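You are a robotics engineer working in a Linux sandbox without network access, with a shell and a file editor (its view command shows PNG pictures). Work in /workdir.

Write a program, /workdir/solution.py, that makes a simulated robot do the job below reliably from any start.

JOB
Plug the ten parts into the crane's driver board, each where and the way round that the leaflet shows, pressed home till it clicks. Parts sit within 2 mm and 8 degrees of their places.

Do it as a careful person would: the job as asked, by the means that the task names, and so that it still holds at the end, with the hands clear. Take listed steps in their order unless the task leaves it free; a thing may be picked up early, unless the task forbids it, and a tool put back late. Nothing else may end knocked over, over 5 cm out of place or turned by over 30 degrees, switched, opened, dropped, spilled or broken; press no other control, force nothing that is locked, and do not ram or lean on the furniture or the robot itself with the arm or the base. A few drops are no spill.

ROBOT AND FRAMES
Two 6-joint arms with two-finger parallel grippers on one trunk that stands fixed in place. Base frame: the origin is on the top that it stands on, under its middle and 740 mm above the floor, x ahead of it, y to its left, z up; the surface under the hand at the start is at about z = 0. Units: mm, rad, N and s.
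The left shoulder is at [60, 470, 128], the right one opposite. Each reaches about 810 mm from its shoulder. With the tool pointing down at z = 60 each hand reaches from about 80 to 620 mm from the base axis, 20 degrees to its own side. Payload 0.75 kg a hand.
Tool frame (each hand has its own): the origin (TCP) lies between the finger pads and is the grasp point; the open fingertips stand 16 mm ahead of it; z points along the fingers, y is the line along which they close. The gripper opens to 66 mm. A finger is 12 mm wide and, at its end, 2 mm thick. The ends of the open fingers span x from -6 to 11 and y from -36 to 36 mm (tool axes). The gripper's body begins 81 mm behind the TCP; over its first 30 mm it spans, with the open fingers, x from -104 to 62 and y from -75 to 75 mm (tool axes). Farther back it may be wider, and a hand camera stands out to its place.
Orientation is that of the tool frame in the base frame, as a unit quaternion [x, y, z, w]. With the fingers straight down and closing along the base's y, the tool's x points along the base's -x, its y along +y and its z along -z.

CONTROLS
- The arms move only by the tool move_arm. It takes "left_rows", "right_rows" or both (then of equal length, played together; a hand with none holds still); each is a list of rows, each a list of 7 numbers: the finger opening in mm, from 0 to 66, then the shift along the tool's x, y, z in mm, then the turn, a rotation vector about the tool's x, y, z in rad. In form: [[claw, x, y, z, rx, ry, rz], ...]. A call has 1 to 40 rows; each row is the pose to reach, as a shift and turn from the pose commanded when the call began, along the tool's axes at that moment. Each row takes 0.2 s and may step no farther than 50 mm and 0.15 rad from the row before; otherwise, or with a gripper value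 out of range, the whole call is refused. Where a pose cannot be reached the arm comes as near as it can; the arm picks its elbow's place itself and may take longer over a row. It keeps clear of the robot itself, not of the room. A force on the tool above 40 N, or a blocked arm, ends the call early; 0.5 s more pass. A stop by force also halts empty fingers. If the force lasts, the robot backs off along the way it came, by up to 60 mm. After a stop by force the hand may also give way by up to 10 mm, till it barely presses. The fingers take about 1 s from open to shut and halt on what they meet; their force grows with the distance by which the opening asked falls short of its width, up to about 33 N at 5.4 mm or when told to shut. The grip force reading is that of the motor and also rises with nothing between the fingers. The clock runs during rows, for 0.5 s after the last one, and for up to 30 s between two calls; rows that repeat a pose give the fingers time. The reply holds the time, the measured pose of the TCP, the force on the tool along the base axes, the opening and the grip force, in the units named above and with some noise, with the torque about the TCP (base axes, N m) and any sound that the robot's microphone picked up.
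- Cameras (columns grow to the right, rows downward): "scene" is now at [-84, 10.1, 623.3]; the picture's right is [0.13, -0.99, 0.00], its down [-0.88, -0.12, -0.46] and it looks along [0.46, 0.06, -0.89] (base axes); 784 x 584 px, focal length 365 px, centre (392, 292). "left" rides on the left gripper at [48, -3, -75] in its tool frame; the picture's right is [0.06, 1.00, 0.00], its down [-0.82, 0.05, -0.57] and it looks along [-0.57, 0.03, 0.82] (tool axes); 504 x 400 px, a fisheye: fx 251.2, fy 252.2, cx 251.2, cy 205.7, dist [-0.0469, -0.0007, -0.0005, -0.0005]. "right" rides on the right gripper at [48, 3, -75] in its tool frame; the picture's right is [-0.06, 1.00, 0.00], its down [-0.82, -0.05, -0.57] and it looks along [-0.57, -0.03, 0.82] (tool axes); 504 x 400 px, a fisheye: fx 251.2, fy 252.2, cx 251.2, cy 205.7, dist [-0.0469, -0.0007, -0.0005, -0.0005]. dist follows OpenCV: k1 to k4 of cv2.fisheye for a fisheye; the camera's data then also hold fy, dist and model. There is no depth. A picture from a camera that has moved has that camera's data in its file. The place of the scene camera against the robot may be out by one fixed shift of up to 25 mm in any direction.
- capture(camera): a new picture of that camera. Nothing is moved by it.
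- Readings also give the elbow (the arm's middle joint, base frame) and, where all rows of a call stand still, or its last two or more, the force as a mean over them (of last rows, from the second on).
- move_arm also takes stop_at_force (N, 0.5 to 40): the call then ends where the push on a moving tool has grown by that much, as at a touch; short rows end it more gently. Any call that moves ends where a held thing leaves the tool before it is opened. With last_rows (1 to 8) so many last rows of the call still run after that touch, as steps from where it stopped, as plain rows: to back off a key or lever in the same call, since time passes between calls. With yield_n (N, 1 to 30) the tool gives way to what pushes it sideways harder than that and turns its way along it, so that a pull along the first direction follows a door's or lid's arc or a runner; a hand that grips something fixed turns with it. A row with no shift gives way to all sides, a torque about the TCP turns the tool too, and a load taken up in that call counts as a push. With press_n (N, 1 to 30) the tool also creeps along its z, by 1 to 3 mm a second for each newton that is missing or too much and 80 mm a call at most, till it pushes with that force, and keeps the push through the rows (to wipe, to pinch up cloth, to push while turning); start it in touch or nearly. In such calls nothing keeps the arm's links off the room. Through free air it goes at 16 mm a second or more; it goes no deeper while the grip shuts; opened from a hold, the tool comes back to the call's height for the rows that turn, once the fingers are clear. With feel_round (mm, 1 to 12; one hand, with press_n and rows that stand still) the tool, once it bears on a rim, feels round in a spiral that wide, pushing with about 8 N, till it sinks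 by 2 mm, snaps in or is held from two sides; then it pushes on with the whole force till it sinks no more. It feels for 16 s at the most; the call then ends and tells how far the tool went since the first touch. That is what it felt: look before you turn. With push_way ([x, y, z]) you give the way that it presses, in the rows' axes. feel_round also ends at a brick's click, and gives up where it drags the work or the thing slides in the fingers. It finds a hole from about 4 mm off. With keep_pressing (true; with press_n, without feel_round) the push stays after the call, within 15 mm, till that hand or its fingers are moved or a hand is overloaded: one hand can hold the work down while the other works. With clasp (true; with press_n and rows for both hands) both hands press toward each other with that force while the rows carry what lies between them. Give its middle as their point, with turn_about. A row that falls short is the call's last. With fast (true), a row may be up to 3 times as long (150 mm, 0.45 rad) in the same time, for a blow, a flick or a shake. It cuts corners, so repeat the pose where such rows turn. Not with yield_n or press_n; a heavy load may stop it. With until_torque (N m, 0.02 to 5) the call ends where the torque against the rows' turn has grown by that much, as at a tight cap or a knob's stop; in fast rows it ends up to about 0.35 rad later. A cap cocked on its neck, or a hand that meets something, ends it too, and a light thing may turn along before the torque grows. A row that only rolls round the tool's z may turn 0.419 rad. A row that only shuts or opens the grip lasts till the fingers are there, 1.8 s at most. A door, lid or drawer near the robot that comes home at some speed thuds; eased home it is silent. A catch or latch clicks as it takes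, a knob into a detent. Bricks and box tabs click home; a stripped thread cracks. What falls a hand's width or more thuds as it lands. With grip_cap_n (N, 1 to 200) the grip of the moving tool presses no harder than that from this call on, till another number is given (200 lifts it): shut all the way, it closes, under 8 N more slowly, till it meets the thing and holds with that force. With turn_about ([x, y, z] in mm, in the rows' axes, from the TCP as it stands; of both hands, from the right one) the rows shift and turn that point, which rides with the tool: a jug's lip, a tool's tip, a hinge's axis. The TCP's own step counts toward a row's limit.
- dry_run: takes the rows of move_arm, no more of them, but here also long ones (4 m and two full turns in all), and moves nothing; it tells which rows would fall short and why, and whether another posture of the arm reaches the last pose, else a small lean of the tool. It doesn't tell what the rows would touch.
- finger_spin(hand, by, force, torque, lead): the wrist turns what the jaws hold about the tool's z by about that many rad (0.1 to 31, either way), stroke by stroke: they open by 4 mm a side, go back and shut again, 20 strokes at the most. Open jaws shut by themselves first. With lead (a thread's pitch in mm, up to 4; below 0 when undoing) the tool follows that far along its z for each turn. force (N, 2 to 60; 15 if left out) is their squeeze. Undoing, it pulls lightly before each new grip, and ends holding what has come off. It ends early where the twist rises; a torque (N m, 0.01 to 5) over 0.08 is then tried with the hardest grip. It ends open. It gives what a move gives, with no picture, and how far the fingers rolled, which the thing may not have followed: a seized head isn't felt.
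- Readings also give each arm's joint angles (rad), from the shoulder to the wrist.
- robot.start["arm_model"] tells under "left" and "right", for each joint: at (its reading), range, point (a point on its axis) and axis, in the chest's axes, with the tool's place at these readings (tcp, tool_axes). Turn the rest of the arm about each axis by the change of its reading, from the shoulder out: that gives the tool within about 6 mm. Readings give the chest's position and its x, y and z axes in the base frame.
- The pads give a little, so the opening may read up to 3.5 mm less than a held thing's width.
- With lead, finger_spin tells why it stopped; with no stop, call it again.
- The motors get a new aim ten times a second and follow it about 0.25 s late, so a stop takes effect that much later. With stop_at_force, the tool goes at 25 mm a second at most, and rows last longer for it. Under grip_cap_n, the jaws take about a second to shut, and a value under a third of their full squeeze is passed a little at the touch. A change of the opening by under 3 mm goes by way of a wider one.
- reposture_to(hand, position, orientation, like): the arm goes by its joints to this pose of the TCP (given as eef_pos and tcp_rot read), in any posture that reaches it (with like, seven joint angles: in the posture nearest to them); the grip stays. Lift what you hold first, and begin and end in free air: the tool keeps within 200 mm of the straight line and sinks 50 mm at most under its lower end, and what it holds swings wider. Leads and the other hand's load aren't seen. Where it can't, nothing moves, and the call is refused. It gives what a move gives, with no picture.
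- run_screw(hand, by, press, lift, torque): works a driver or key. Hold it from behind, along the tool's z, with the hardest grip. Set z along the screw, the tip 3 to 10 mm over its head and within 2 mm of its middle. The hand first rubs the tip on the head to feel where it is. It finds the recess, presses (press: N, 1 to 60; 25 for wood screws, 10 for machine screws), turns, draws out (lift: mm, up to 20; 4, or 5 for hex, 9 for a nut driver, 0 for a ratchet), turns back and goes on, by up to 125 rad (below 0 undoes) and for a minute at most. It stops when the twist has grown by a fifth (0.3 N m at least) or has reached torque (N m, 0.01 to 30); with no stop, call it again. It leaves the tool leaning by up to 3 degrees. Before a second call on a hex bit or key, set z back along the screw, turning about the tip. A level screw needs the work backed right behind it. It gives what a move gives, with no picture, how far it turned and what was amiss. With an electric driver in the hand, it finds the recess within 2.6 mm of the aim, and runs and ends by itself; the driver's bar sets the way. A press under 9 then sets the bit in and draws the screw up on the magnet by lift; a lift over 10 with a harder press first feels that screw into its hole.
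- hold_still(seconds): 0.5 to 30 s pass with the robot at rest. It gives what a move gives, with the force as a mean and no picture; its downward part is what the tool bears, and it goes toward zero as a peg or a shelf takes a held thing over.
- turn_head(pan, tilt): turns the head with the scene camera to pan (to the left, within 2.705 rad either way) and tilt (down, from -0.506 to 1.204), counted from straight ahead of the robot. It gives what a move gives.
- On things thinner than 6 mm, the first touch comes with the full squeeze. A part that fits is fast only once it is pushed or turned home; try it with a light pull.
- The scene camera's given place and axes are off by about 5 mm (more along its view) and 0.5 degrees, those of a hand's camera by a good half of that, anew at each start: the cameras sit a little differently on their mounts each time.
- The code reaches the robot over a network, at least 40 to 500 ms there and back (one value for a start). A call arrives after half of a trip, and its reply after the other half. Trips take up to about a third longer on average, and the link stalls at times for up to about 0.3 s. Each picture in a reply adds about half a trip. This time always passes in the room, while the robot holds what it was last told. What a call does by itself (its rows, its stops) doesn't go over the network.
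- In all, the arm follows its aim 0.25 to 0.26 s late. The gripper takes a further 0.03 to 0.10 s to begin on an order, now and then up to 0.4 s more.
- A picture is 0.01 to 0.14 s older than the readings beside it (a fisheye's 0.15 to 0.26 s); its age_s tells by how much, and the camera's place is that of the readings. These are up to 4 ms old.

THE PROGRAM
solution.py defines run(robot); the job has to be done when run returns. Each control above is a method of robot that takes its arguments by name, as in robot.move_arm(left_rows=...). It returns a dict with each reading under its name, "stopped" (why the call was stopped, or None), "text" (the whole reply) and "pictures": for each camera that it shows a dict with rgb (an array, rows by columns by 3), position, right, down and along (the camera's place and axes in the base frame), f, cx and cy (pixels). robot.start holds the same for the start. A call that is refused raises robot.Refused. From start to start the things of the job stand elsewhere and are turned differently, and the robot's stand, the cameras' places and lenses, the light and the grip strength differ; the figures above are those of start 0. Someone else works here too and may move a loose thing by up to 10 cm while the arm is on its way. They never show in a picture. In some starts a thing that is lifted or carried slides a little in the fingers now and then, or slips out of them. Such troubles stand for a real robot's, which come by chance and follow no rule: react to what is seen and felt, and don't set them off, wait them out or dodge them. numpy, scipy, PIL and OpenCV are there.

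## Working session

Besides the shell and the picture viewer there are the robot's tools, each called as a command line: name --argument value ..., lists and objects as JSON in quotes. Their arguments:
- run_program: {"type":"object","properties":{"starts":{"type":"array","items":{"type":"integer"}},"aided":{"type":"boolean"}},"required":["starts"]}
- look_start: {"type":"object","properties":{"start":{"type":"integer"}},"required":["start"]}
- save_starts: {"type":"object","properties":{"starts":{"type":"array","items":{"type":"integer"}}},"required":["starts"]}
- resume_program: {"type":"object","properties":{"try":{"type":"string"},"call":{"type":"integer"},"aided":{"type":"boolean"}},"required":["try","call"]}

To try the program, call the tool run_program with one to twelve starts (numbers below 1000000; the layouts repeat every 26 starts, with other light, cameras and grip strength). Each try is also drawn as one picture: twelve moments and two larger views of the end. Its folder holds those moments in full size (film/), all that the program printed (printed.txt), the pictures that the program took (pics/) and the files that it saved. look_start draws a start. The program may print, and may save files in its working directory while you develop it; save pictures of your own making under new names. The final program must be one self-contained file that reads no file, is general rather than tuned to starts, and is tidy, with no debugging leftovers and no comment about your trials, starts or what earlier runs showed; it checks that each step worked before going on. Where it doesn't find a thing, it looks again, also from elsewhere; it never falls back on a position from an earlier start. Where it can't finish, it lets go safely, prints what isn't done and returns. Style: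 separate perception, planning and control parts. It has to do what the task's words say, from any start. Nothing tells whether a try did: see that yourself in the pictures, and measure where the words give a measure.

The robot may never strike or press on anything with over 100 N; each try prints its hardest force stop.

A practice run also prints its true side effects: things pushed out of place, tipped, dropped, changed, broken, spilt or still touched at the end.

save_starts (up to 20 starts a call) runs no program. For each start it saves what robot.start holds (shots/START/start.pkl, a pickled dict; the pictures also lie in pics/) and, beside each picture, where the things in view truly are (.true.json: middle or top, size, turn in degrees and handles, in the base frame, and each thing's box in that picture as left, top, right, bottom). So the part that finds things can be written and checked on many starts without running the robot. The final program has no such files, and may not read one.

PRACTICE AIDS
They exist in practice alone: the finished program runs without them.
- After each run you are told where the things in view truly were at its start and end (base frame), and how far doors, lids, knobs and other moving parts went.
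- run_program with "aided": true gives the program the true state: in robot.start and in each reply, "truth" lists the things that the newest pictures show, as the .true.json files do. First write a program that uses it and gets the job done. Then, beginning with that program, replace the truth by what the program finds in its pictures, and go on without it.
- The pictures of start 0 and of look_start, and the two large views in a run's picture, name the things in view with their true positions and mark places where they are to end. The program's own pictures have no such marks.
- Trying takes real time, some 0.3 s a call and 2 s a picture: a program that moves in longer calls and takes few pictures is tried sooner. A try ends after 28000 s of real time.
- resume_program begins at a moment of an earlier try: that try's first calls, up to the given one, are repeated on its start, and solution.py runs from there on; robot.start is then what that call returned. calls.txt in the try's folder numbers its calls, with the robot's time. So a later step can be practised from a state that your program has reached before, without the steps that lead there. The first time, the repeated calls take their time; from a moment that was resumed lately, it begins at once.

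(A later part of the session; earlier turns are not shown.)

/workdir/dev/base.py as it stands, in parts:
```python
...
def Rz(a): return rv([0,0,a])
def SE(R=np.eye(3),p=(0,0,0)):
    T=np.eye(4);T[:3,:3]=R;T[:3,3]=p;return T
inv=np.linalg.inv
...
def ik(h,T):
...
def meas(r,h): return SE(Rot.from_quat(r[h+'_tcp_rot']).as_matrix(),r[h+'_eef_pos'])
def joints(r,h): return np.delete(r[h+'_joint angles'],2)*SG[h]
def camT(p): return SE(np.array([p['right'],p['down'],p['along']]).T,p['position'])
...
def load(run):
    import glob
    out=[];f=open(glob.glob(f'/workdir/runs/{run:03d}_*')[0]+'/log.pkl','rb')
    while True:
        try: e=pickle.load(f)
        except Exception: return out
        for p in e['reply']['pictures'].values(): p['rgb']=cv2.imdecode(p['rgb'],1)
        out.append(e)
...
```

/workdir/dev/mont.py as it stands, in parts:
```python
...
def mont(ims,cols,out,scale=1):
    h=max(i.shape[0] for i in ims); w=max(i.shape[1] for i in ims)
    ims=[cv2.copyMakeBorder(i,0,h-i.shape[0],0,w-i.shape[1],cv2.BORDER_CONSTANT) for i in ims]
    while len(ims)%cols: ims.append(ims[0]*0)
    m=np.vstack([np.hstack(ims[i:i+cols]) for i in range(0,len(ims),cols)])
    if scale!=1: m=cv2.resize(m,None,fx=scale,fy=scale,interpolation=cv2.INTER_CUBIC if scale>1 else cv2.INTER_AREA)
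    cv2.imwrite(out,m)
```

run_program --starts '[0,10,5,7]' --aided true

```text
start 0: the program ran to its end; ended at 63 s after 65 calls; force stops 0; side effects: none; picture: runs/005_start0/film.png
truly, at the start (base frame, mm): processor module middle [412.0, 52.0, 15.0], turned 108.0 degrees; amplifier module middle [145.0, 26.0, 12.0], turned 148.0 degrees; amplifier module middle [446.0, -176.0, 9.0], turned 158.0 degrees; display module middle [324.0, -89.0, 14.0], turned 149.0 degrees; plug-in relay middle [109.0, -29.0, 14.0], turned -169.0 degrees; plug-in relay middle [240.0, -12.0, 14.0], turned -170.0 degrees; flat fuse middle [552.0, -124.0, 3.0], turned 122.0 degrees; short terminal plug middle [352.0, 68.0, 17.0], turned 143.0 degrees; long terminal plug middle [285.0, -177.0, 7.0], turned 4.0 degrees; speed knob middle [327.0, -19.0, 14.0], turned 12.0 degrees; blue club t-shirt middle [305.0, -315.0, 31.0], its own corners (two of the hem, then the upper outer ends) [[301.0, -311.0, 31.0], [307.0, -329.0, 1.0], [326.0, -258.0, 1.0], [361.0, -409.0, 1.0]], the middle of its top edge [373.0, -320.0, 2.0], 19% lying open; antistatic parts board middle [360.0, -35.0, 6.0], turned -90.0 degrees; socketed circuit board middle [360.0, 225.0, 17.0], turned -90.0 degrees; leaflet middle [601.0, 189.0, 133.0], turned -89.0 degrees
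truly, at the end (base frame, mm): processor module middle [412.0, 52.0, 15.0], turned 108.0 degrees; amplifier module middle [145.0, 26.0, 12.0], turned 148.0 degrees; amplifier module middle [446.0, -176.0, 9.0], turned 158.0 degrees; display module middle [324.0, -89.0, 14.0], turned 149.0 degrees; plug-in relay middle [109.0, -29.0, 14.0], turned -169.0 degrees; plug-in relay middle [240.0, -12.0, 14.0], turned -170.0 degrees; flat fuse middle [552.0, -124.0, 3.0], turned 122.0 degrees; short terminal plug middle [352.0, 68.0, 17.0], turned 143.0 degrees; long terminal plug middle [285.0, -177.0, 7.0], turned 4.0 degrees; speed knob middle [327.0, -19.0, 14.0], turned 12.0 degrees; socketed circuit board middle [360.0, 225.0, 17.0], turned -90.0 degrees; blue club t-shirt middle [305.0, -315.0, 31.0], its own corners (two of the hem, then the upper outer ends) [[301.0, -311.0, 31.0], [307.0, -329.0, 1.0], [326.0, -258.0, 1.0], [361.0, -409.0, 1.0]], the middle of its top edge [373.0, -320.0, 2.0], 19% lying open; leaflet middle [601.0, 189.0, 133.0], turned -89.0 degrees; antistatic parts board middle [360.0, -35.0, 6.0], turned -90.0 degrees
 arm is stretched; short by 269.0 mm and 0.0 rad; no clear posture reaches the last pose from here)', 'truth': [{'name': 'processor module', 'centre': [412.0, 52.0, 15.0], 'size': [45.0, 20.0, 18.0], 'yaw': 108.0, 'tilt': 0, 'foot_top_z': [6.0, 24.0]}, {'name': 'amplifier module', 'centre': [145.0, 26.0, 12.0], 'size': [22.0, 17.0, 24.0], 'yaw': 148.0, 'tilt': 0, 'foot_top_z': [0.0, 24.0]}, {'name': 'amplifier module', 'centre': [446.0, -176.0, 9.0], 'size': [22.0, 17.0, 24.0], 'yaw': 158.0, 'tilt': 103, 'foot_top_z': [-2.0, 20.0]}, {'name': 'display module', 'centre': [324.0, -89.0, 14.0], 'size': [38.0, 26.0, 16.0], 'yaw': 149.0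, 'tilt': 0, 'foot_top_z': [6.0, 22.0]}, {'name': 'plug-in relay', 'centre': [109.0, -29.0, 14.0], 'size': [14.0, 28.0, 28.0], 'yaw': -169.0, 'tilt': 0, 'foot_top_z': [0.0, 28.0]}, {'name': 'plug-in relay', 'centre': [240.0, -12.0, 14.0], 'size': [14.0, 28.0, 28.0], 'yaw': -170.0, 'tilt': 2, 'foot_top_z': [0.0, 29.0]}, {'name': 'flat fuse', 'centre': [552.0, -124.0, 3.0], 'size': [19.0, 5.0, 19.0], 'yaw': 122.0, 'tilt': 90, 'foot_top_z': [0.0, 5.0]}, {'name': 'short terminal plug', 'centre': [352.0, 68.0, 17.0], 'size': [13.0, 14.0, 21.0], 'yaw': 143.0, 'tilt': 0, 'foot_top_z': [6.0, 27.0]}, {'name': 'long terminal plug', 'centre': [285.0, -177.0, 7.0], 'size': [28.0, 14.0, 21.0], 'yaw': 4.0, 'tilt': 90, 'foot_top_z': [0.0, 14.0]}, {'name': 'speed knob', 'centre': [327.0, -19.0, 14.0], 'size': [19.0, 19.0, 16.0], 'yaw': 12.0, 'tilt': 0, 'foot_top_z': [6.0, 22.0]}, {'name': 'socketed circuit board', 'centre': [360.0, 225.0, 17.0], 'size': [220.0, 150.0, 35.0], 'yaw': -90.0, 'tilt': 0, 'foot_top_z': [0.0, 35.0]}, {'name': 'blue club t-shirt', 'centre': [305.0, -315.0, 31.0], 'corners': [[210.0, -339.0, 33.0], [388.0, -402.0, 20.0], [418.0, -259.0, 2.0], [219.0, -204.0, 1.0]], 'top_z': 104.0, 'own_corners': [[301.0, -311.0, 31.0], [307.0, -329.0, 1.0], [326.0, -258.0, 1.0], [361.0, -409.0, 1.0]], 'lies_open': 0.19, 'neck': [373.0, -320.0, 2.0]}, {'name': 'leaflet', 'centre': [601.0, 189.0, 133.0], 'size': [420.0, 193.0, 265.0], 'yaw': -89.0, 'tilt': 0, 'foot_top_z': [0.0, 265.0]}, {'name': 'antistatic parts board', 'centre': [360.0, -35.0, 6.0], 'size': [230.0, 220.0, 12.0], 'yaw': -90.0, 'tilt': 0, 'foot_top_z': [0.0, 12.0]}], 'pictures': {}}
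60 60.0 47.9 0.0
50 50.0 49.6 0.2
40 40.0 51.3 0.0
30 30.0 53.2 0.1
20 20.0 54.9 0.0
10 10.0 56.6 0.1
5 6.0 58.6 0.2
0 0.0 60.3 25.7
66 66.0 62.7 0.0
wall 1797977934.0215006 1797978029.0772564

start 10: the program ran to its end; ended at 88 s after 90 calls; force stops 0; side effects: none; picture: runs/005_start10/film.png
truly, at the start (base frame, mm): processor module middle [313.0, -5.0, 15.0], turned -91.0 degrees; amplifier module middle [146.0, -33.0, 12.0], turned 33.0 degrees; amplifier module middle [458.0, 66.0, 18.0], turned -92.0 degrees; display module middle [242.0, -100.0, 11.0], turned 74.0 degrees; plug-in relay middle [455.0, -247.0, 14.0], turned -47.0 degrees; plug-in relay middle [445.0, 0.0, 20.0], turned -162.0 degrees; flat fuse middle [224.0, 27.0, 3.0], turned 128.0 degrees; short terminal plug middle [275.0, 89.0, 11.0], turned 41.0 degrees; long terminal plug middle [495.0, -25.0, 11.0], turned 141.0 degrees; speed knob middle [491.0, -194.0, 8.0], turned 22.0 degrees; antistatic parts board middle [360.0, -35.0, 6.0], turned -90.0 degrees; socketed circuit board middle [360.0, 225.0, 17.0], turned -90.0 degrees; blue club t-shirt middle [305.0, -315.0, 31.0], its own corners (two of the hem, then the upper outer ends) [[301.0, -311.0, 31.0], [307.0, -329.0, 1.0], [326.0, -258.0, 1.0], [361.0, -409.0, 1.0]], the middle of its top edge [374.0, -319.0, 2.0], 19% lying open; leaflet middle [628.0, 131.0, 133.0], turned -89.0 degrees
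truly, at the end (base frame, mm): processor module middle [313.0, -5.0, 15.0], turned -91.0 degrees; amplifier module middle [146.0, -33.0, 12.0], turned 33.0 degrees; amplifier module middle [458.0, 66.0, 18.0], turned -92.0 degrees; display module middle [242.0, -100.0, 11.0], turned 74.0 degrees; plug-in relay middle [455.0, -247.0, 14.0], turned -47.0 degrees; plug-in relay middle [445.0, 0.0, 20.0], turned -162.0 degrees; flat fuse middle [224.0, 27.0, 3.0], turned 128.0 degrees; short terminal plug middle [275.0, 89.0, 11.0], turned 41.0 degrees; long terminal plug middle [495.0, -25.0, 11.0], turned 141.0 degrees; speed knob middle [491.0, -194.0, 8.0], turned 22.0 degrees; socketed circuit board middle [360.0, 225.0, 17.0], turned -90.0 degrees; antistatic parts board middle [360.0, -35.0, 6.0], turned -90.0 degrees; blue club t-shirt middle [305.0, -315.0, 31.0], its own corners (two of the hem, then the upper outer ends) [[301.0, -311.0, 31.0], [307.0, -329.0, 1.0], [326.0, -258.0, 1.0], [361.0, -409.0, 1.0]], the middle of its top edge [374.0, -319.0, 2.0], 19% lying open; leaflet middle [628.0, 131.0, 133.0], turned -89.0 degrees
wall 1797977932.0747874 1797978098.60252

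start 5: the program ran to its end; ended at 194 s after 105 calls; force stops 0; side effects: none; picture: runs/005_start5/film.png
truly, at the start (base frame, mm): processor module middle [486.0, -51.0, 9.0], turned -100.0 degrees; amplifier module middle [208.0, 48.0, 12.0], turned -72.0 degrees; amplifier module middle [439.0, -237.0, 12.0], turned 159.0 degrees; display module middle [290.0, -188.0, 8.0], turned -19.0 degrees; plug-in relay middle [540.0, -110.0, 14.0], turned 178.0 degrees; plug-in relay middle [463.0, 99.0, 7.0], turned -146.0 degrees; flat fuse middle [404.0, -25.0, 9.0], turned -112.0 degrees; short terminal plug middle [393.0, 52.0, 17.0], turned 123.0 degrees; long terminal plug middle [135.0, -43.0, 11.0], turned -36.0 degrees; speed knob middle [319.0, -87.0, 14.0], turned 138.0 degrees; antistatic parts board middle [360.0, -35.0, 6.0], turned -90.0 degrees; socketed circuit board middle [360.0, 225.0, 17.0], turned -90.0 degrees; blue club t-shirt middle [305.0, -315.0, 31.0], its own corners (two of the hem, then the upper outer ends) [[301.0, -311.0, 31.0], [307.0, -329.0, 1.0], [326.0, -258.0, 1.0], [361.0, -409.0, 1.0]], the middle of its top edge [373.0, -320.0, 2.0], 19% lying open; leaflet middle [623.0, 165.0, 133.0], turned -90.0 degrees
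truly, at the end (base frame, mm): processor module middle [486.0, -51.0, 9.0], turned -100.0 degrees; amplifier module middle [208.0, 48.0, 12.0], turned -72.0 degrees; amplifier module middle [439.0, -237.0, 12.0], turned 159.0 degrees; display module middle [290.0, -188.0, 8.0], turned -19.0 degrees; plug-in relay middle [540.0, -110.0, 14.0], turned 178.0 degrees; plug-in relay middle [463.0, 99.0, 7.0], turned -146.0 degrees; flat fuse middle [404.0, -24.0, 9.0], turned -112.0 degrees; short terminal plug middle [392.0, 53.0, 17.0], turned 123.0 degrees; long terminal plug middle [135.0, -43.0, 11.0], turned -36.0 degrees; speed knob middle [319.0, -86.0, 14.0], turned 138.0 degrees; blue club t-shirt middle [305.0, -315.0, 31.0], its own corners (two of the hem, then the upper outer ends) [[301.0, -311.0, 31.0], [307.0, -329.0, 1.0], [326.0, -258.0, 1.0], [361.0, -409.0, 1.0]], the middle of its top edge [373.0, -320.0, 2.0], 19% lying open; socketed circuit board middle [360.0, 225.0, 17.0], turned -90.0 degrees; leaflet middle [623.0, 165.0, 133.0], turned -90.0 degrees; antistatic parts board middle [360.0, -34.0, 6.0], turned -90.0 degrees
wall 1797977933.9365938 1797978174.4087796

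start 7: the program ran to its end; ended at 236 s after 135 calls; force stops 0; side effects: none; picture: runs/005_start7/film.png
truly, at the start (base frame, mm): processor module middle [459.0, -208.0, 9.0], turned -132.0 degrees; amplifier module middle [315.0, -91.0, 18.0], turned 68.0 degrees; amplifier module middle [208.0, -125.0, 12.0], turned -90.0 degrees; display module middle [304.0, -156.0, 11.0], turned 136.0 degrees; plug-in relay middle [258.0, 69.0, 20.0], turned 87.0 degrees; plug-in relay middle [401.0, -124.0, 20.0], turned -24.0 degrees; flat fuse middle [326.0, 60.0, 9.0], turned -44.0 degrees; short terminal plug middle [224.0, -38.0, 11.0], turned 7.0 degrees; long terminal plug middle [169.0, -52.0, 11.0], turned -21.0 degrees; speed knob middle [404.0, 77.0, 14.0], turned 12.0 degrees; antistatic parts board middle [360.0, -35.0, 6.0], turned -90.0 degrees; socketed circuit board middle [360.0, 225.0, 17.0], turned -90.0 degrees; blue club t-shirt middle [305.0, -315.0, 31.0], its own corners (two of the hem, then the upper outer ends) [[301.0, -311.0, 31.0], [307.0, -329.0, 1.0], [326.0, -258.0, 1.0], [361.0, -409.0, 1.0]], the middle of its top edge [373.0, -320.0, 2.0], 19% lying open; leaflet middle [614.0, 107.0, 133.0], turned -94.0 degrees
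truly, at the end (base frame, mm): processor module middle [459.0, -208.0, 9.0], turned -132.0 degrees; amplifier module middle [315.0, -91.0, 18.0], turned 68.0 degrees; amplifier module middle [208.0, -125.0, 12.0], turned -90.0 degrees; display module middle [304.0, -156.0, 11.0], turned 136.0 degrees; plug-in relay middle [258.0, 69.0, 20.0], turned 87.0 degrees; plug-in relay middle [401.0, -124.0, 20.0], turned -24.0 degrees; flat fuse middle [326.0, 60.0, 9.0], turned -44.0 degrees; short terminal plug middle [224.0, -38.0, 11.0], turned 7.0 degrees; long terminal plug middle [169.0, -52.0, 11.0], turned -21.0 degrees; speed knob middle [404.0, 77.0, 14.0], turned 12.0 degrees; blue club t-shirt middle [305.0, -315.0, 31.0], its own corners (two of the hem, then the upper outer ends) [[301.0, -311.0, 31.0], [307.0, -329.0, 1.0], [326.0, -258.0, 1.0], [361.0, -409.0, 1.0]], the middle of its top edge [373.0, -320.0, 2.0], 19% lying open; socketed circuit board middle [360.0, 225.0, 17.0], turned -90.0 degrees; antistatic parts board middle [360.0, -35.0, 6.0], turned -90.0 degrees; leaflet middle [614.0, 107.0, 133.0], turned -94.0 degrees
wall 1797977933.943058 1797978218.6814966
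```

```bash
cd /workdir; ls runs; grep wall runs/*/printed.txt
```

```text
003_start3
004_start0
005_start0
005_start10
005_start5
005_start7
runs/005_start0/printed.txt:wall 1797977934.0215006 1797978029.0772564
runs/005_start10/printed.txt:wall 1797977932.0747874 1797978098.60252
runs/005_start5/printed.txt:wall 1797977933.9365938 1797978174.4087796
runs/005_start7/printed.txt:wall 1797977933.943058 1797978218.6814966
```

```bash
cd /workdir; sed -i "s|f'/workdir/runs/{run:03d}_\*'|f'/workdir/runs/{run}'|" dev/base.py; cat > /tmp/a.py <<'E'
import sys; sys.path.insert(0,'/workdir/dev')
from base import *
L=load('005_start0')
q0=ik('left',L[1]['note']['cmd']); print(q0)
for e in L[1:47]:
    r=e['reply']
    if e['call']=='dry_run': print({k:v for k,v in r.items() if k!='truth'}); continue
    qc=ik('left',e['note']['cmd']); qm=ik('left',meas(r,'left'))
    if e['n']<8 or e['n']%2==0: print(r['time_s'],((qc-q0)*1e3).round(0),((qm-q0)*1e3).round(1),((joints(r,'left')-q0)*1e3).round(1),r['left_eef_pos'],r['left_ft_force'])
E
python3 /tmp/a.py
```

```text
[-0.68  0.2   1.82  0.    1.12 -0.68]
2.3 [0. 0. 0. 0. 0. 0.] [ -2.6  18.6 -13.7  -1.3  12.3  -0.1] [ -1.2  18.4 -13.9  -3.   12.9   2.8] [360.1, 223.3, 76.5] [11.9, -11.0, -0.8]
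5.0 [0. 0. 0. 0. 0. 0.] [ -2.4  17.5 -12.2  -1.3  11.9   0.2] [ -1.2  17.4 -10.9  -3.   10.9   2.8] [359.9, 223.6, 76.5] [10.6, -9.5, -1.3]
7.6 [0. 0. 0. 0. 0. 0.] [ -0.6  15.4 -10.3  -2.9  10.8   2.7] [ -1.2  15.4 -10.9  -3.   10.9   2.8] [359.9, 224.1, 76.8] [9.0, -8.1, -0.7]
10.3 [0. 0. 0. 0. 0. 0.] [-0.4 14.5 -9.8 -2.9 11.1  0.9] [-1.2 13.4 -8.9 -3.  10.9  2.8] [359.8, 224.3, 77.0] [7.5, -6.0, -2.1]
11.2 [0. 0. 0. 0. 0. 0.] [-0.5 14.2 -9.6 -2.9 11.3  0.8] [-1.2 13.4 -8.9 -3.  10.9  2.8] [359.7, 224.3, 77.1] [7.3, -6.7, -2.1]
12.0 [ 3. -3.  3.  5.  5.  5.] [ 1.6 13.6 -6.1 -2.6 11.2  4.7] [ 2.8 11.4 -4.9 -3.   8.9  5.8] [359.4, 225.7, 76.4] [12.2, -10.4, -0.6]
12.9 [ 6. -6.  6. 10. 10. 10.] [ 5.6 11.8 -2.4  0.7  9.  13.3] [ 3.8 11.4 -1.9  2.   8.9 14.8] [360.2, 227.8, 76.1] [11.1, -9.7, -2.4]
13.7 [ 9. -9.  9. 15. 15. 15.] [11.5  5.3  5.1  0.8  8.  19.1] [10.8  4.4  5.1  2.   8.9 19.8] [360.1, 230.8, 76.6] [11.5, -10.0, -2.6]
15.4 [ 15. -15.  15.  25.  25.  25.] [15.1 -1.8 16.4 13.1 12.5 25.4] [14.8 -2.6 16.1 12.  12.9 26.8] [359.0, 236.3, 76.4] [11.6, -10.9, -2.8]
17.1 [ 21. -21.  21.  35.  35.  35.] [21.1 -7.1 21.  23.1 24.8 43.1] [21.8 -7.6 21.1 23.  24.9 42.8] [358.6, 241.8, 77.3] [12.1, -9.9, -3.3]
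18.9 [ 27. -27.  27.  45.  45.  45.] [ 27.9 -12.1  22.8  33.4  42.2  51.8] [ 28.8 -10.6  23.1  33.   41.9  50.8] [358.3, 247.7, 78.9] [10.2, -9.3, -2.8]
20.6 [ 27. -27.  27.  45.  45.  45.] [ 31.5 -17.7  29.1  37.1  43.9  51.9] [ 31.8 -17.6  30.1  37.   43.9  52.8] [357.8, 250.6, 79.4] [5.7, -4.2, -3.8]
22.3 [ 21. -21.  21.  35.  35.  35.] [ 25.2 -18.3  29.   33.5  35.1  38.9] [ 24.8 -17.6  30.1  33.   34.9  40.8] [357.4, 247.1, 79.5] [4.2, -1.9, -1.7]
24.1 [ 15. -15.  15.  25.  25.  25.] [ 18.3 -18.5  22.2  22.2  32.3  28.9] [ 17.8 -17.6  23.1  23.   31.9  28.8] [356.8, 241.7, 81.3] [-5.8, 6.1, -1.8]
25.8 [ 9. -9.  9. 15. 15. 15.] [ 11.8 -19.   13.9  11.5  21.   24.9] [ 12.8 -17.6  14.1  10.   20.9  28.8] [358.0, 235.1, 83.6] [-7.8, 5.9, 0.2]
27.6 [ 3. -3.  3.  5.  5.  5.] [  4.8 -18.   11.2   8.    7.4   7.4] [  5.8 -17.6  12.1   5.    6.9  10.8] [358.7, 230.3, 83.9] [-11.2, 8.8, -0.1]
29.3 [-3.  3. -3. -5. -5. -5.] [  1.1 -11.8   6.5  -5.5  -1.3   3.4] [  0.8 -10.6   5.1  -5.    0.9   3.8] [358.6, 225.4, 82.8] [-8.9, 9.1, 0.0]
31.1 [ -9.   9.  -9. -15. -15. -15.] [ -6.2  -7.6  -0.  -16.6 -15.2  -4.9] [ -4.2  -7.6   0.1 -17.  -15.1  -4.2] [359.2, 218.7, 83.0] [-5.9, 5.5, 0.7]
32.8 [-15.  15. -15. -25. -25. -25.] [ -9.5  -0.4  -6.2 -29.6 -20.8 -16.4] [-10.2  -0.6  -4.9 -31.  -20.1 -13.2] [359.1, 214.1, 82.0] [-8.5, 7.1, 0.3]
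34.5 [-21.  21. -21. -35. -35. -35.] [-14.3   9.3 -16.1 -41.1 -27.1 -26. ] [-15.2   8.4 -15.9 -40.  -27.1 -25.2] [359.7, 208.5, 81.0] [-8.6, 8.5, 0.6]
36.4 [-27.  27. -27. -45. -45. -45.] [-23.    9.1 -15.6 -43.9 -46.1 -39.2] [-24.2  10.4 -17.9 -45.  -45.1 -38.2] [359.9, 203.2, 81.1] [-8.5, 8.2, 1.4]
38.2 [-27.  27. -27. -45. -45. -45.] [-24.8  14.9 -20.5 -58.4 -50.5 -42.2] [-25.2  15.4 -20.9 -58.  -50.1 -41.2] [359.5, 199.3, 80.3] [-7.3, 5.5, -1.6]
40.0 [-21.  21. -21. -35. -35. -35.] [-21.6  15.7 -21.1 -40.2 -38.8 -33.5] [-22.2  15.4 -22.9 -40.  -38.1 -32.2] [360.7, 204.1, 79.9] [-4.2, 2.7, -1.4]
41.8 [-15.  15. -15. -25. -25. -25.] [-14.1  15.  -18.6 -35.  -30.6 -18.4] [-13.2  15.4 -18.9 -35.  -27.1 -18.2] [361.4, 208.6, 79.4] [0.8, -1.8, -0.8]
43.6 [ -9.   9.  -9. -15. -15. -15.] [ -8.1  16.3 -15.7 -27.5 -21.1  -9.9] [ -8.2  15.4 -15.9 -28.  -20.1 -10.2] [361.5, 213.3, 78.0] [6.4, -6.3, -1.3]
45.3 [-3.  3. -3. -5. -5. -5.] [ -3.7  14.4  -7.3 -14.3  -7.2   0.6] [ -4.2  15.4  -8.9 -14.   -6.1   0.8] [359.9, 219.9, 76.4] [5.0, -5.2, -3.3]
{'stopped': None, 'text': 'every row is in reach', 'every row is in reach': '', 'pictures': {}}
```

```bash
cd /workdir; cat >> dev/base.py <<'E'
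def project(p,X):
    X=np.asarray(X,float)
    if 'dist' not in p: return X[...,:2]/X[...,2:]*p['f']+[p['cx'],p['cy']]
    r=np.hypot(X[...,0],X[...,1])+1e-12; t=np.arctan2(r,X[...,2]); k=p['dist']; t2=t*t
    d=t*(1+t2*(k[0]+t2*(k[1]+t2*(k[2]+t2*k[3]))))/r
    return X[...,:2]*d[...,None]*[p['f'],p['fy']]+[p['cx'],p['cy']]
def unproject(p,uv):
    m=(np.asarray(uv,float)-[p['cx'],p['cy']])/[p['f'],p.get('fy',p['f'])]; d=np.linalg.norm(m,axis=-1)+1e-12
    if 'dist' not in p: t=np.arctan(d)
    else:
        t=d.copy();k=p['dist']
        for _ in range(8): t2=t*t; t=d/(1+t2*(k[0]+t2*(k[1]+t2*(k[2]+t2*k[3]))))
    return np.concatenate([m*(np.sin(t)/d)[...,None],np.cos(t)[...,None]],-1)
def ap(T,X): return np.asarray(X,float)@T[:3,:3].T+T[:3,3]
def crop(p,c,half,size=300,up=None):
    c=np.asarray(c,float); z=c/np.linalg.norm(c); up=camT(p)[2,:3] if up is None else up
    x=np.cross(z,up); x/=np.linalg.norm(x); y=np.cross(z,x); g=np.linspace(-half,half,size)
    uv=project(p,c+g[None,:,None]*x+g[:,None,None]*y).astype(np.float32)
    return cv2.remap(p['rgb'],uv,None,cv2.INTER_CUBIC)[...,::-1].copy()
E
cat > /tmp/a.py <<'E'
import sys; sys.path.insert(0,'/workdir/dev')
from base import *; from mont import *
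import collections
G=collections.defaultdict(list)
for run in ('005_start5','005_start7'):
  for e in load(run):
    if e['call']=='capture':
        t=e['note']['tag'];p=e['reply']['pictures'][e['note']['h']]
        im=crop(p,ap(inv(camT(p)),t['centre']),max(t['size'])*0.55+12,260); cv2.putText(im,f"{run[-1]}:{e['n']}",(2,14),0,0.5,(255,255,255))
        G[t['name'].split()[0]].append(im)
for k,v in G.items(): print(k,len(v))
mont(G['processor']+G['display'],6,'/tmp/a.png')
mont(G['amplifier']+G['speed'][:6],6,'/tmp/b.png')
mont(G['short']+G['long'],6,'/tmp/c.png')
mont(G['plug-in']+G['flat'],6,'/tmp/d.png')
E
python3 /tmp/a.py
```

```text
processor 9
amplifier 21
display 14
plug-in 14
flat 10
short 13
long 14
speed 14
```

View /tmp/a.png

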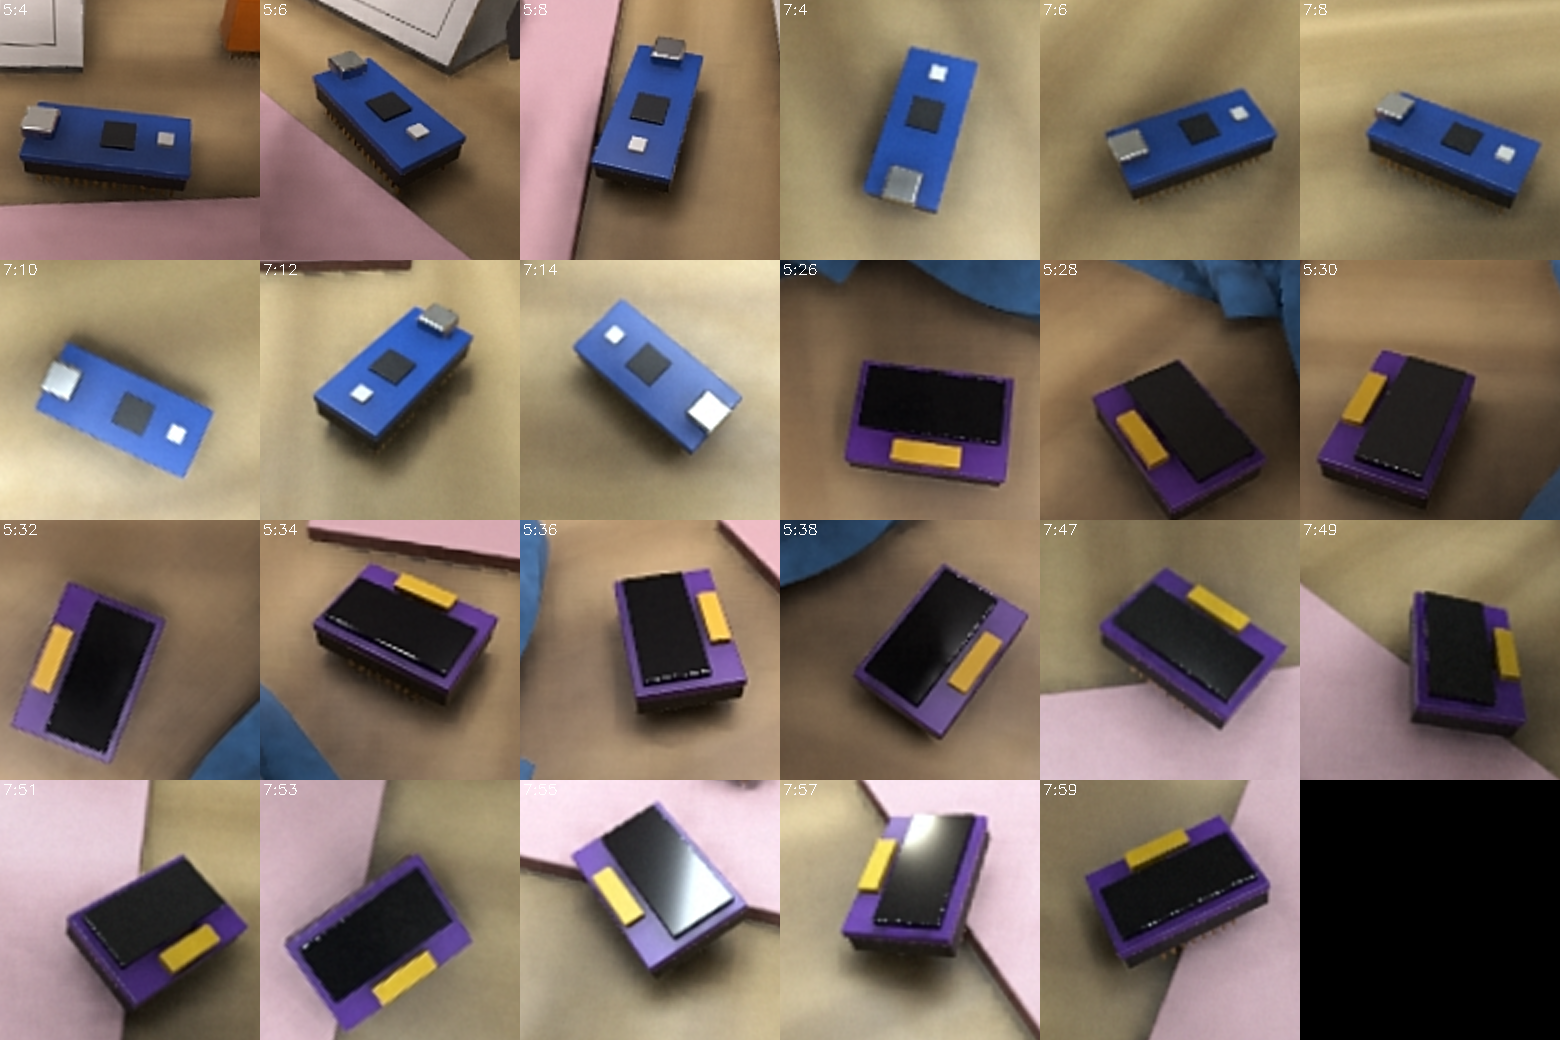

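View /tmp/b.png

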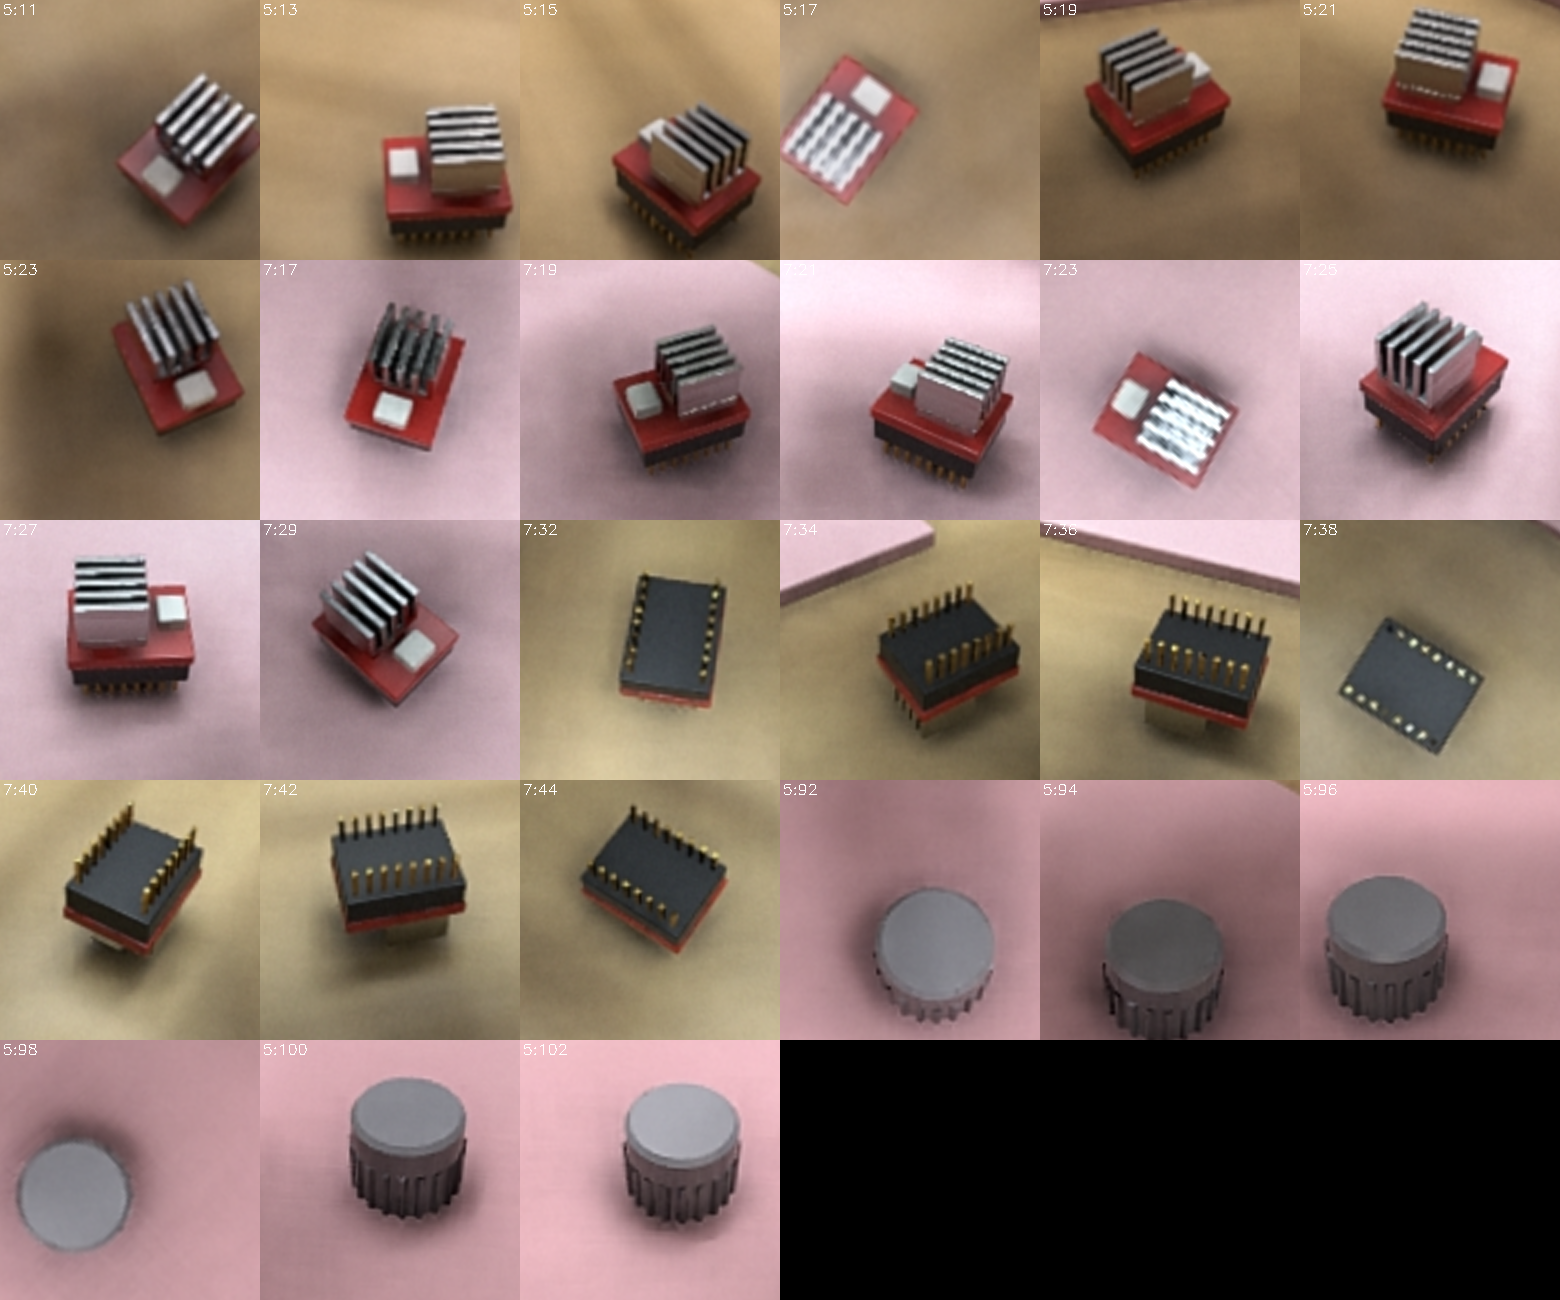

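View /tmp/c.png

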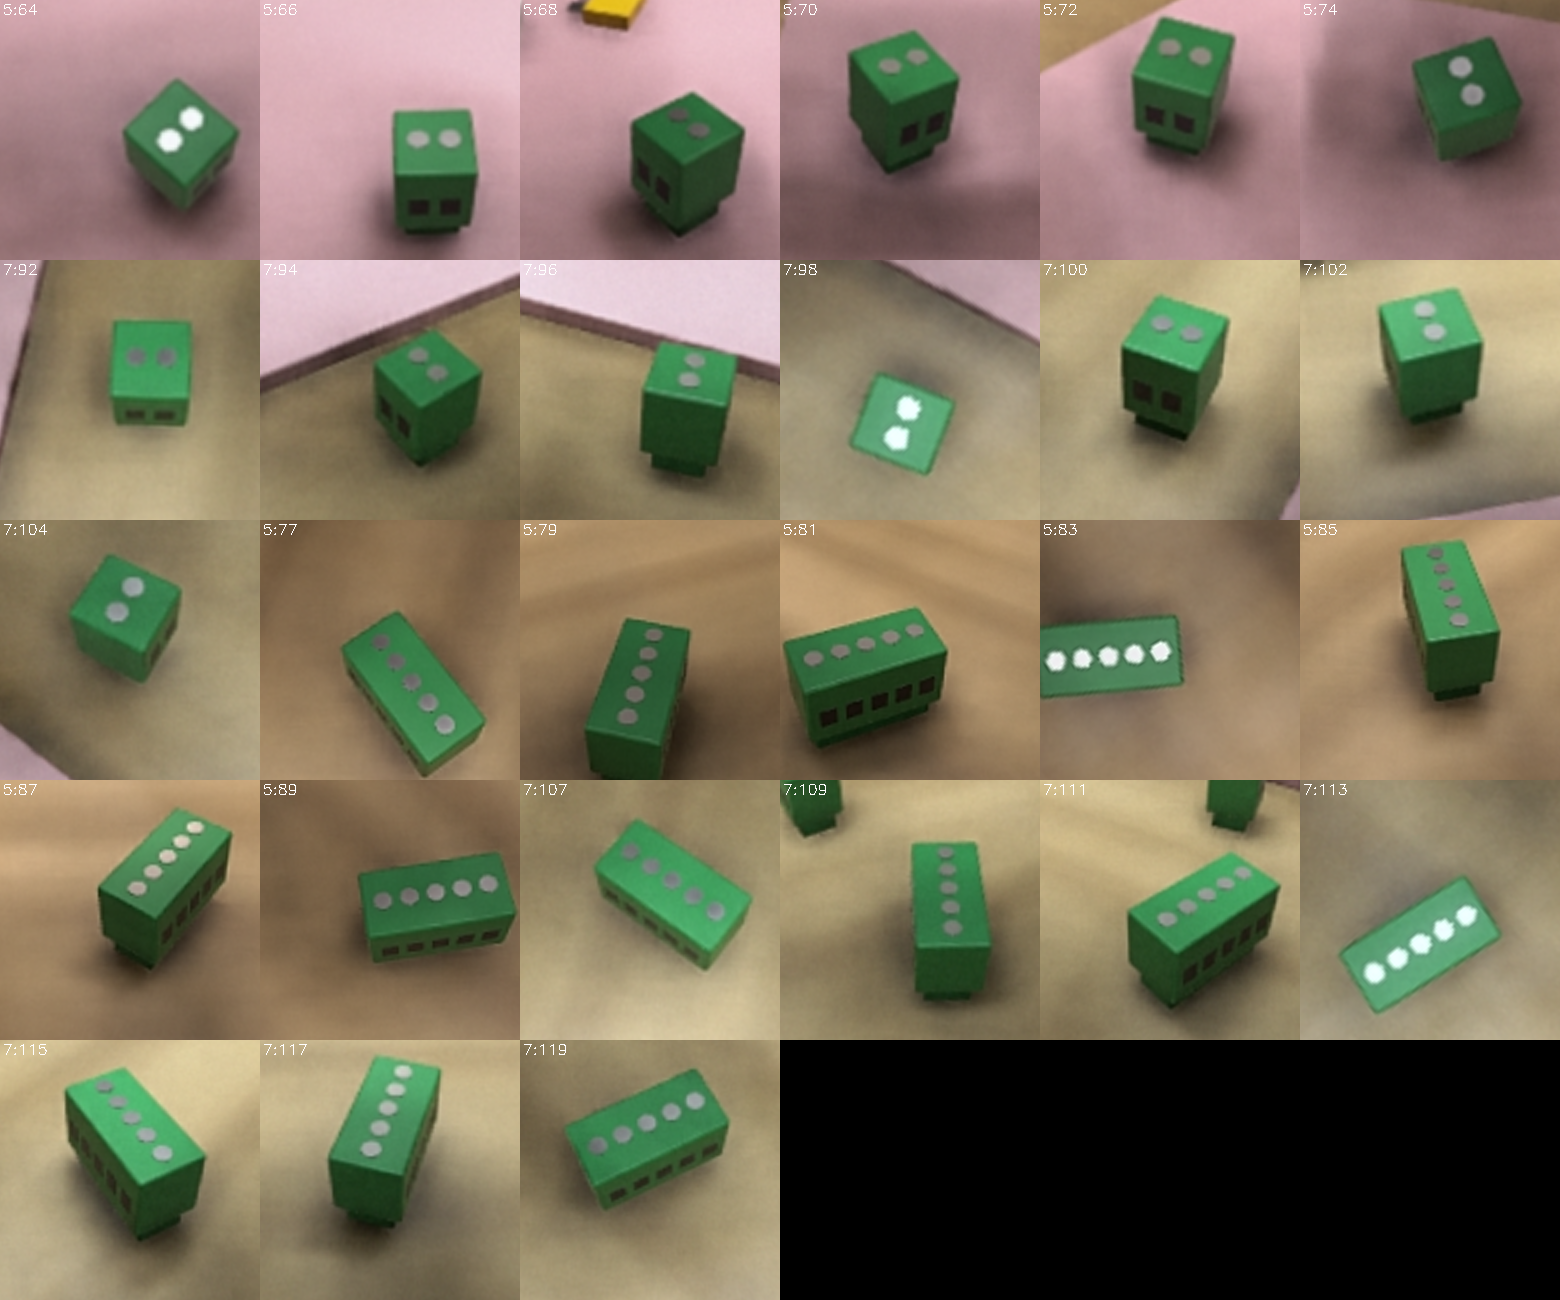

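View /tmp/d.png

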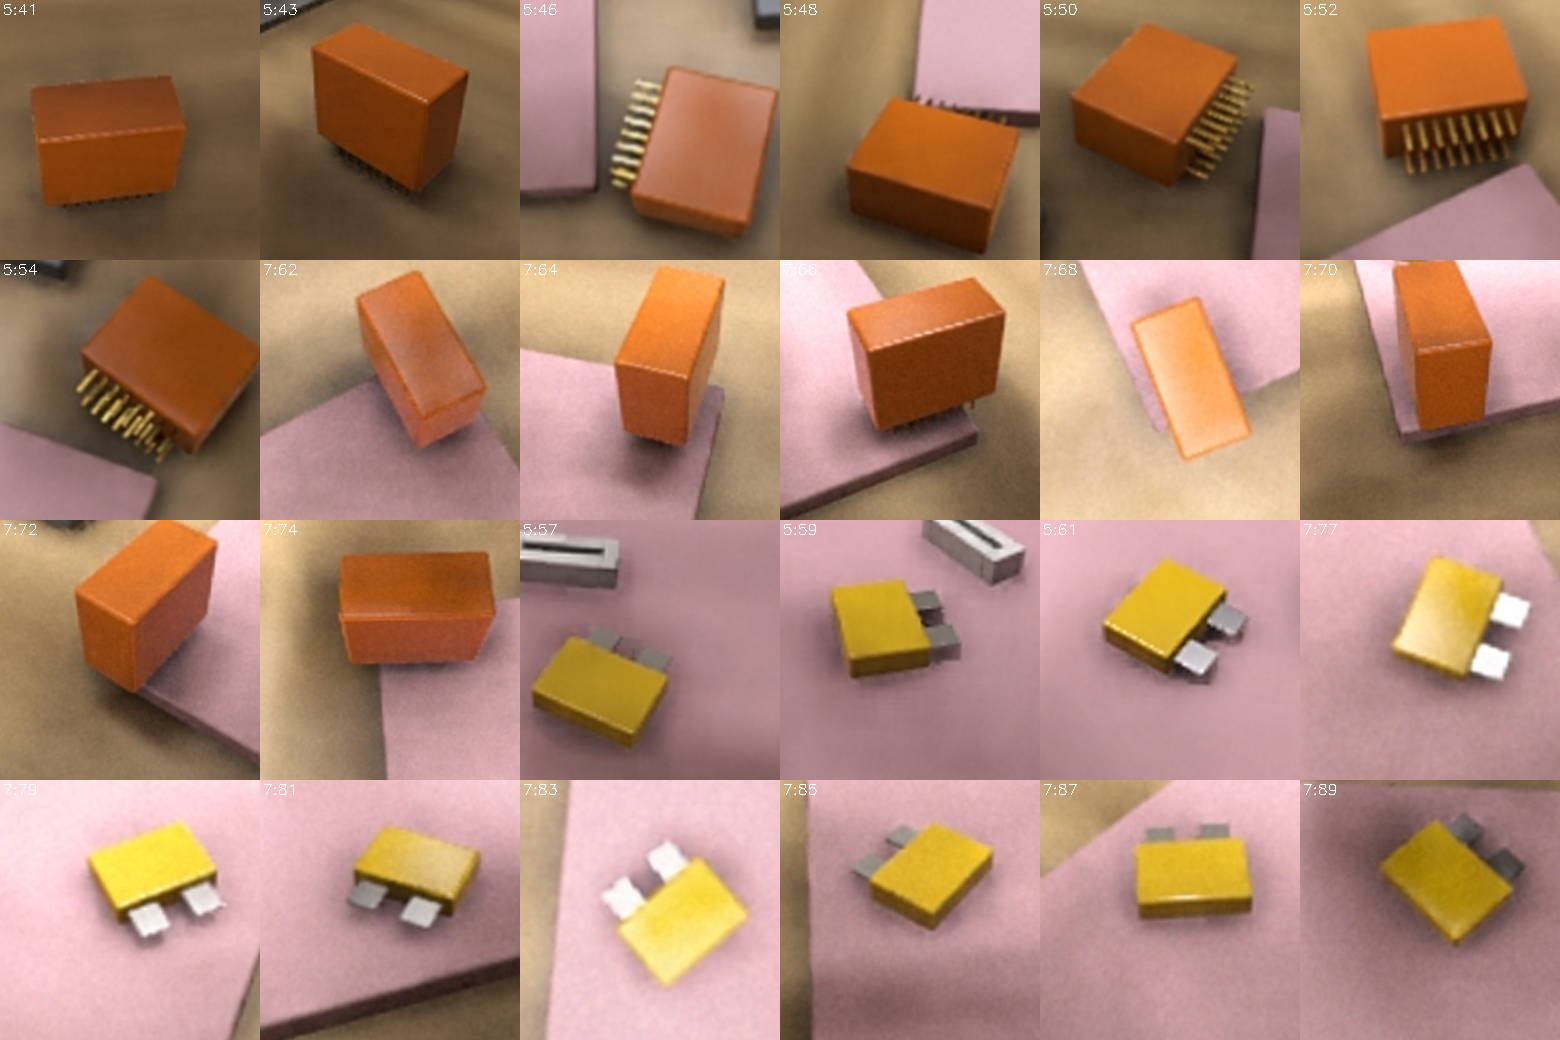

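```bash
cd /workdir; cat > /tmp/a.py <<'E'
import sys; sys.path.insert(0,'/workdir/dev')
from base import *; from mont import *
B=SE(Rz(-np.pi/2),[360,225,0])
def rect(p,C,z,s=2,hx=125,hy=90):
    x,y=np.meshgrid(np.arange(-hx,hx,1/s),np.arange(hy,-hy,-1/s))
    uv=project(p,ap(C,np.dstack([x,y,x*0+z]))).astype(np.float32)
    return cv2.remap(p['rgb'],uv,None,cv2.INTER_CUBIC)[...,::-1].copy()
if __name__=='__main__':
  ims=[]
  for e in load('005_start10'):
    if e['call']=='capture':
        p=e['reply']['pictures']['left']; im=rect(p,inv(camT(p))@B,12,1.5);cv2.putText(im,f"{e['n']}",(2,14),0,0.5,(255,255,255)); ims.append(im)
  mont(ims[::4][:12],4,'/tmp/a.png')
E
cp /tmp/a.py dev/rect.py; python3 /tmp/a.py
```

```text
(no output)
```

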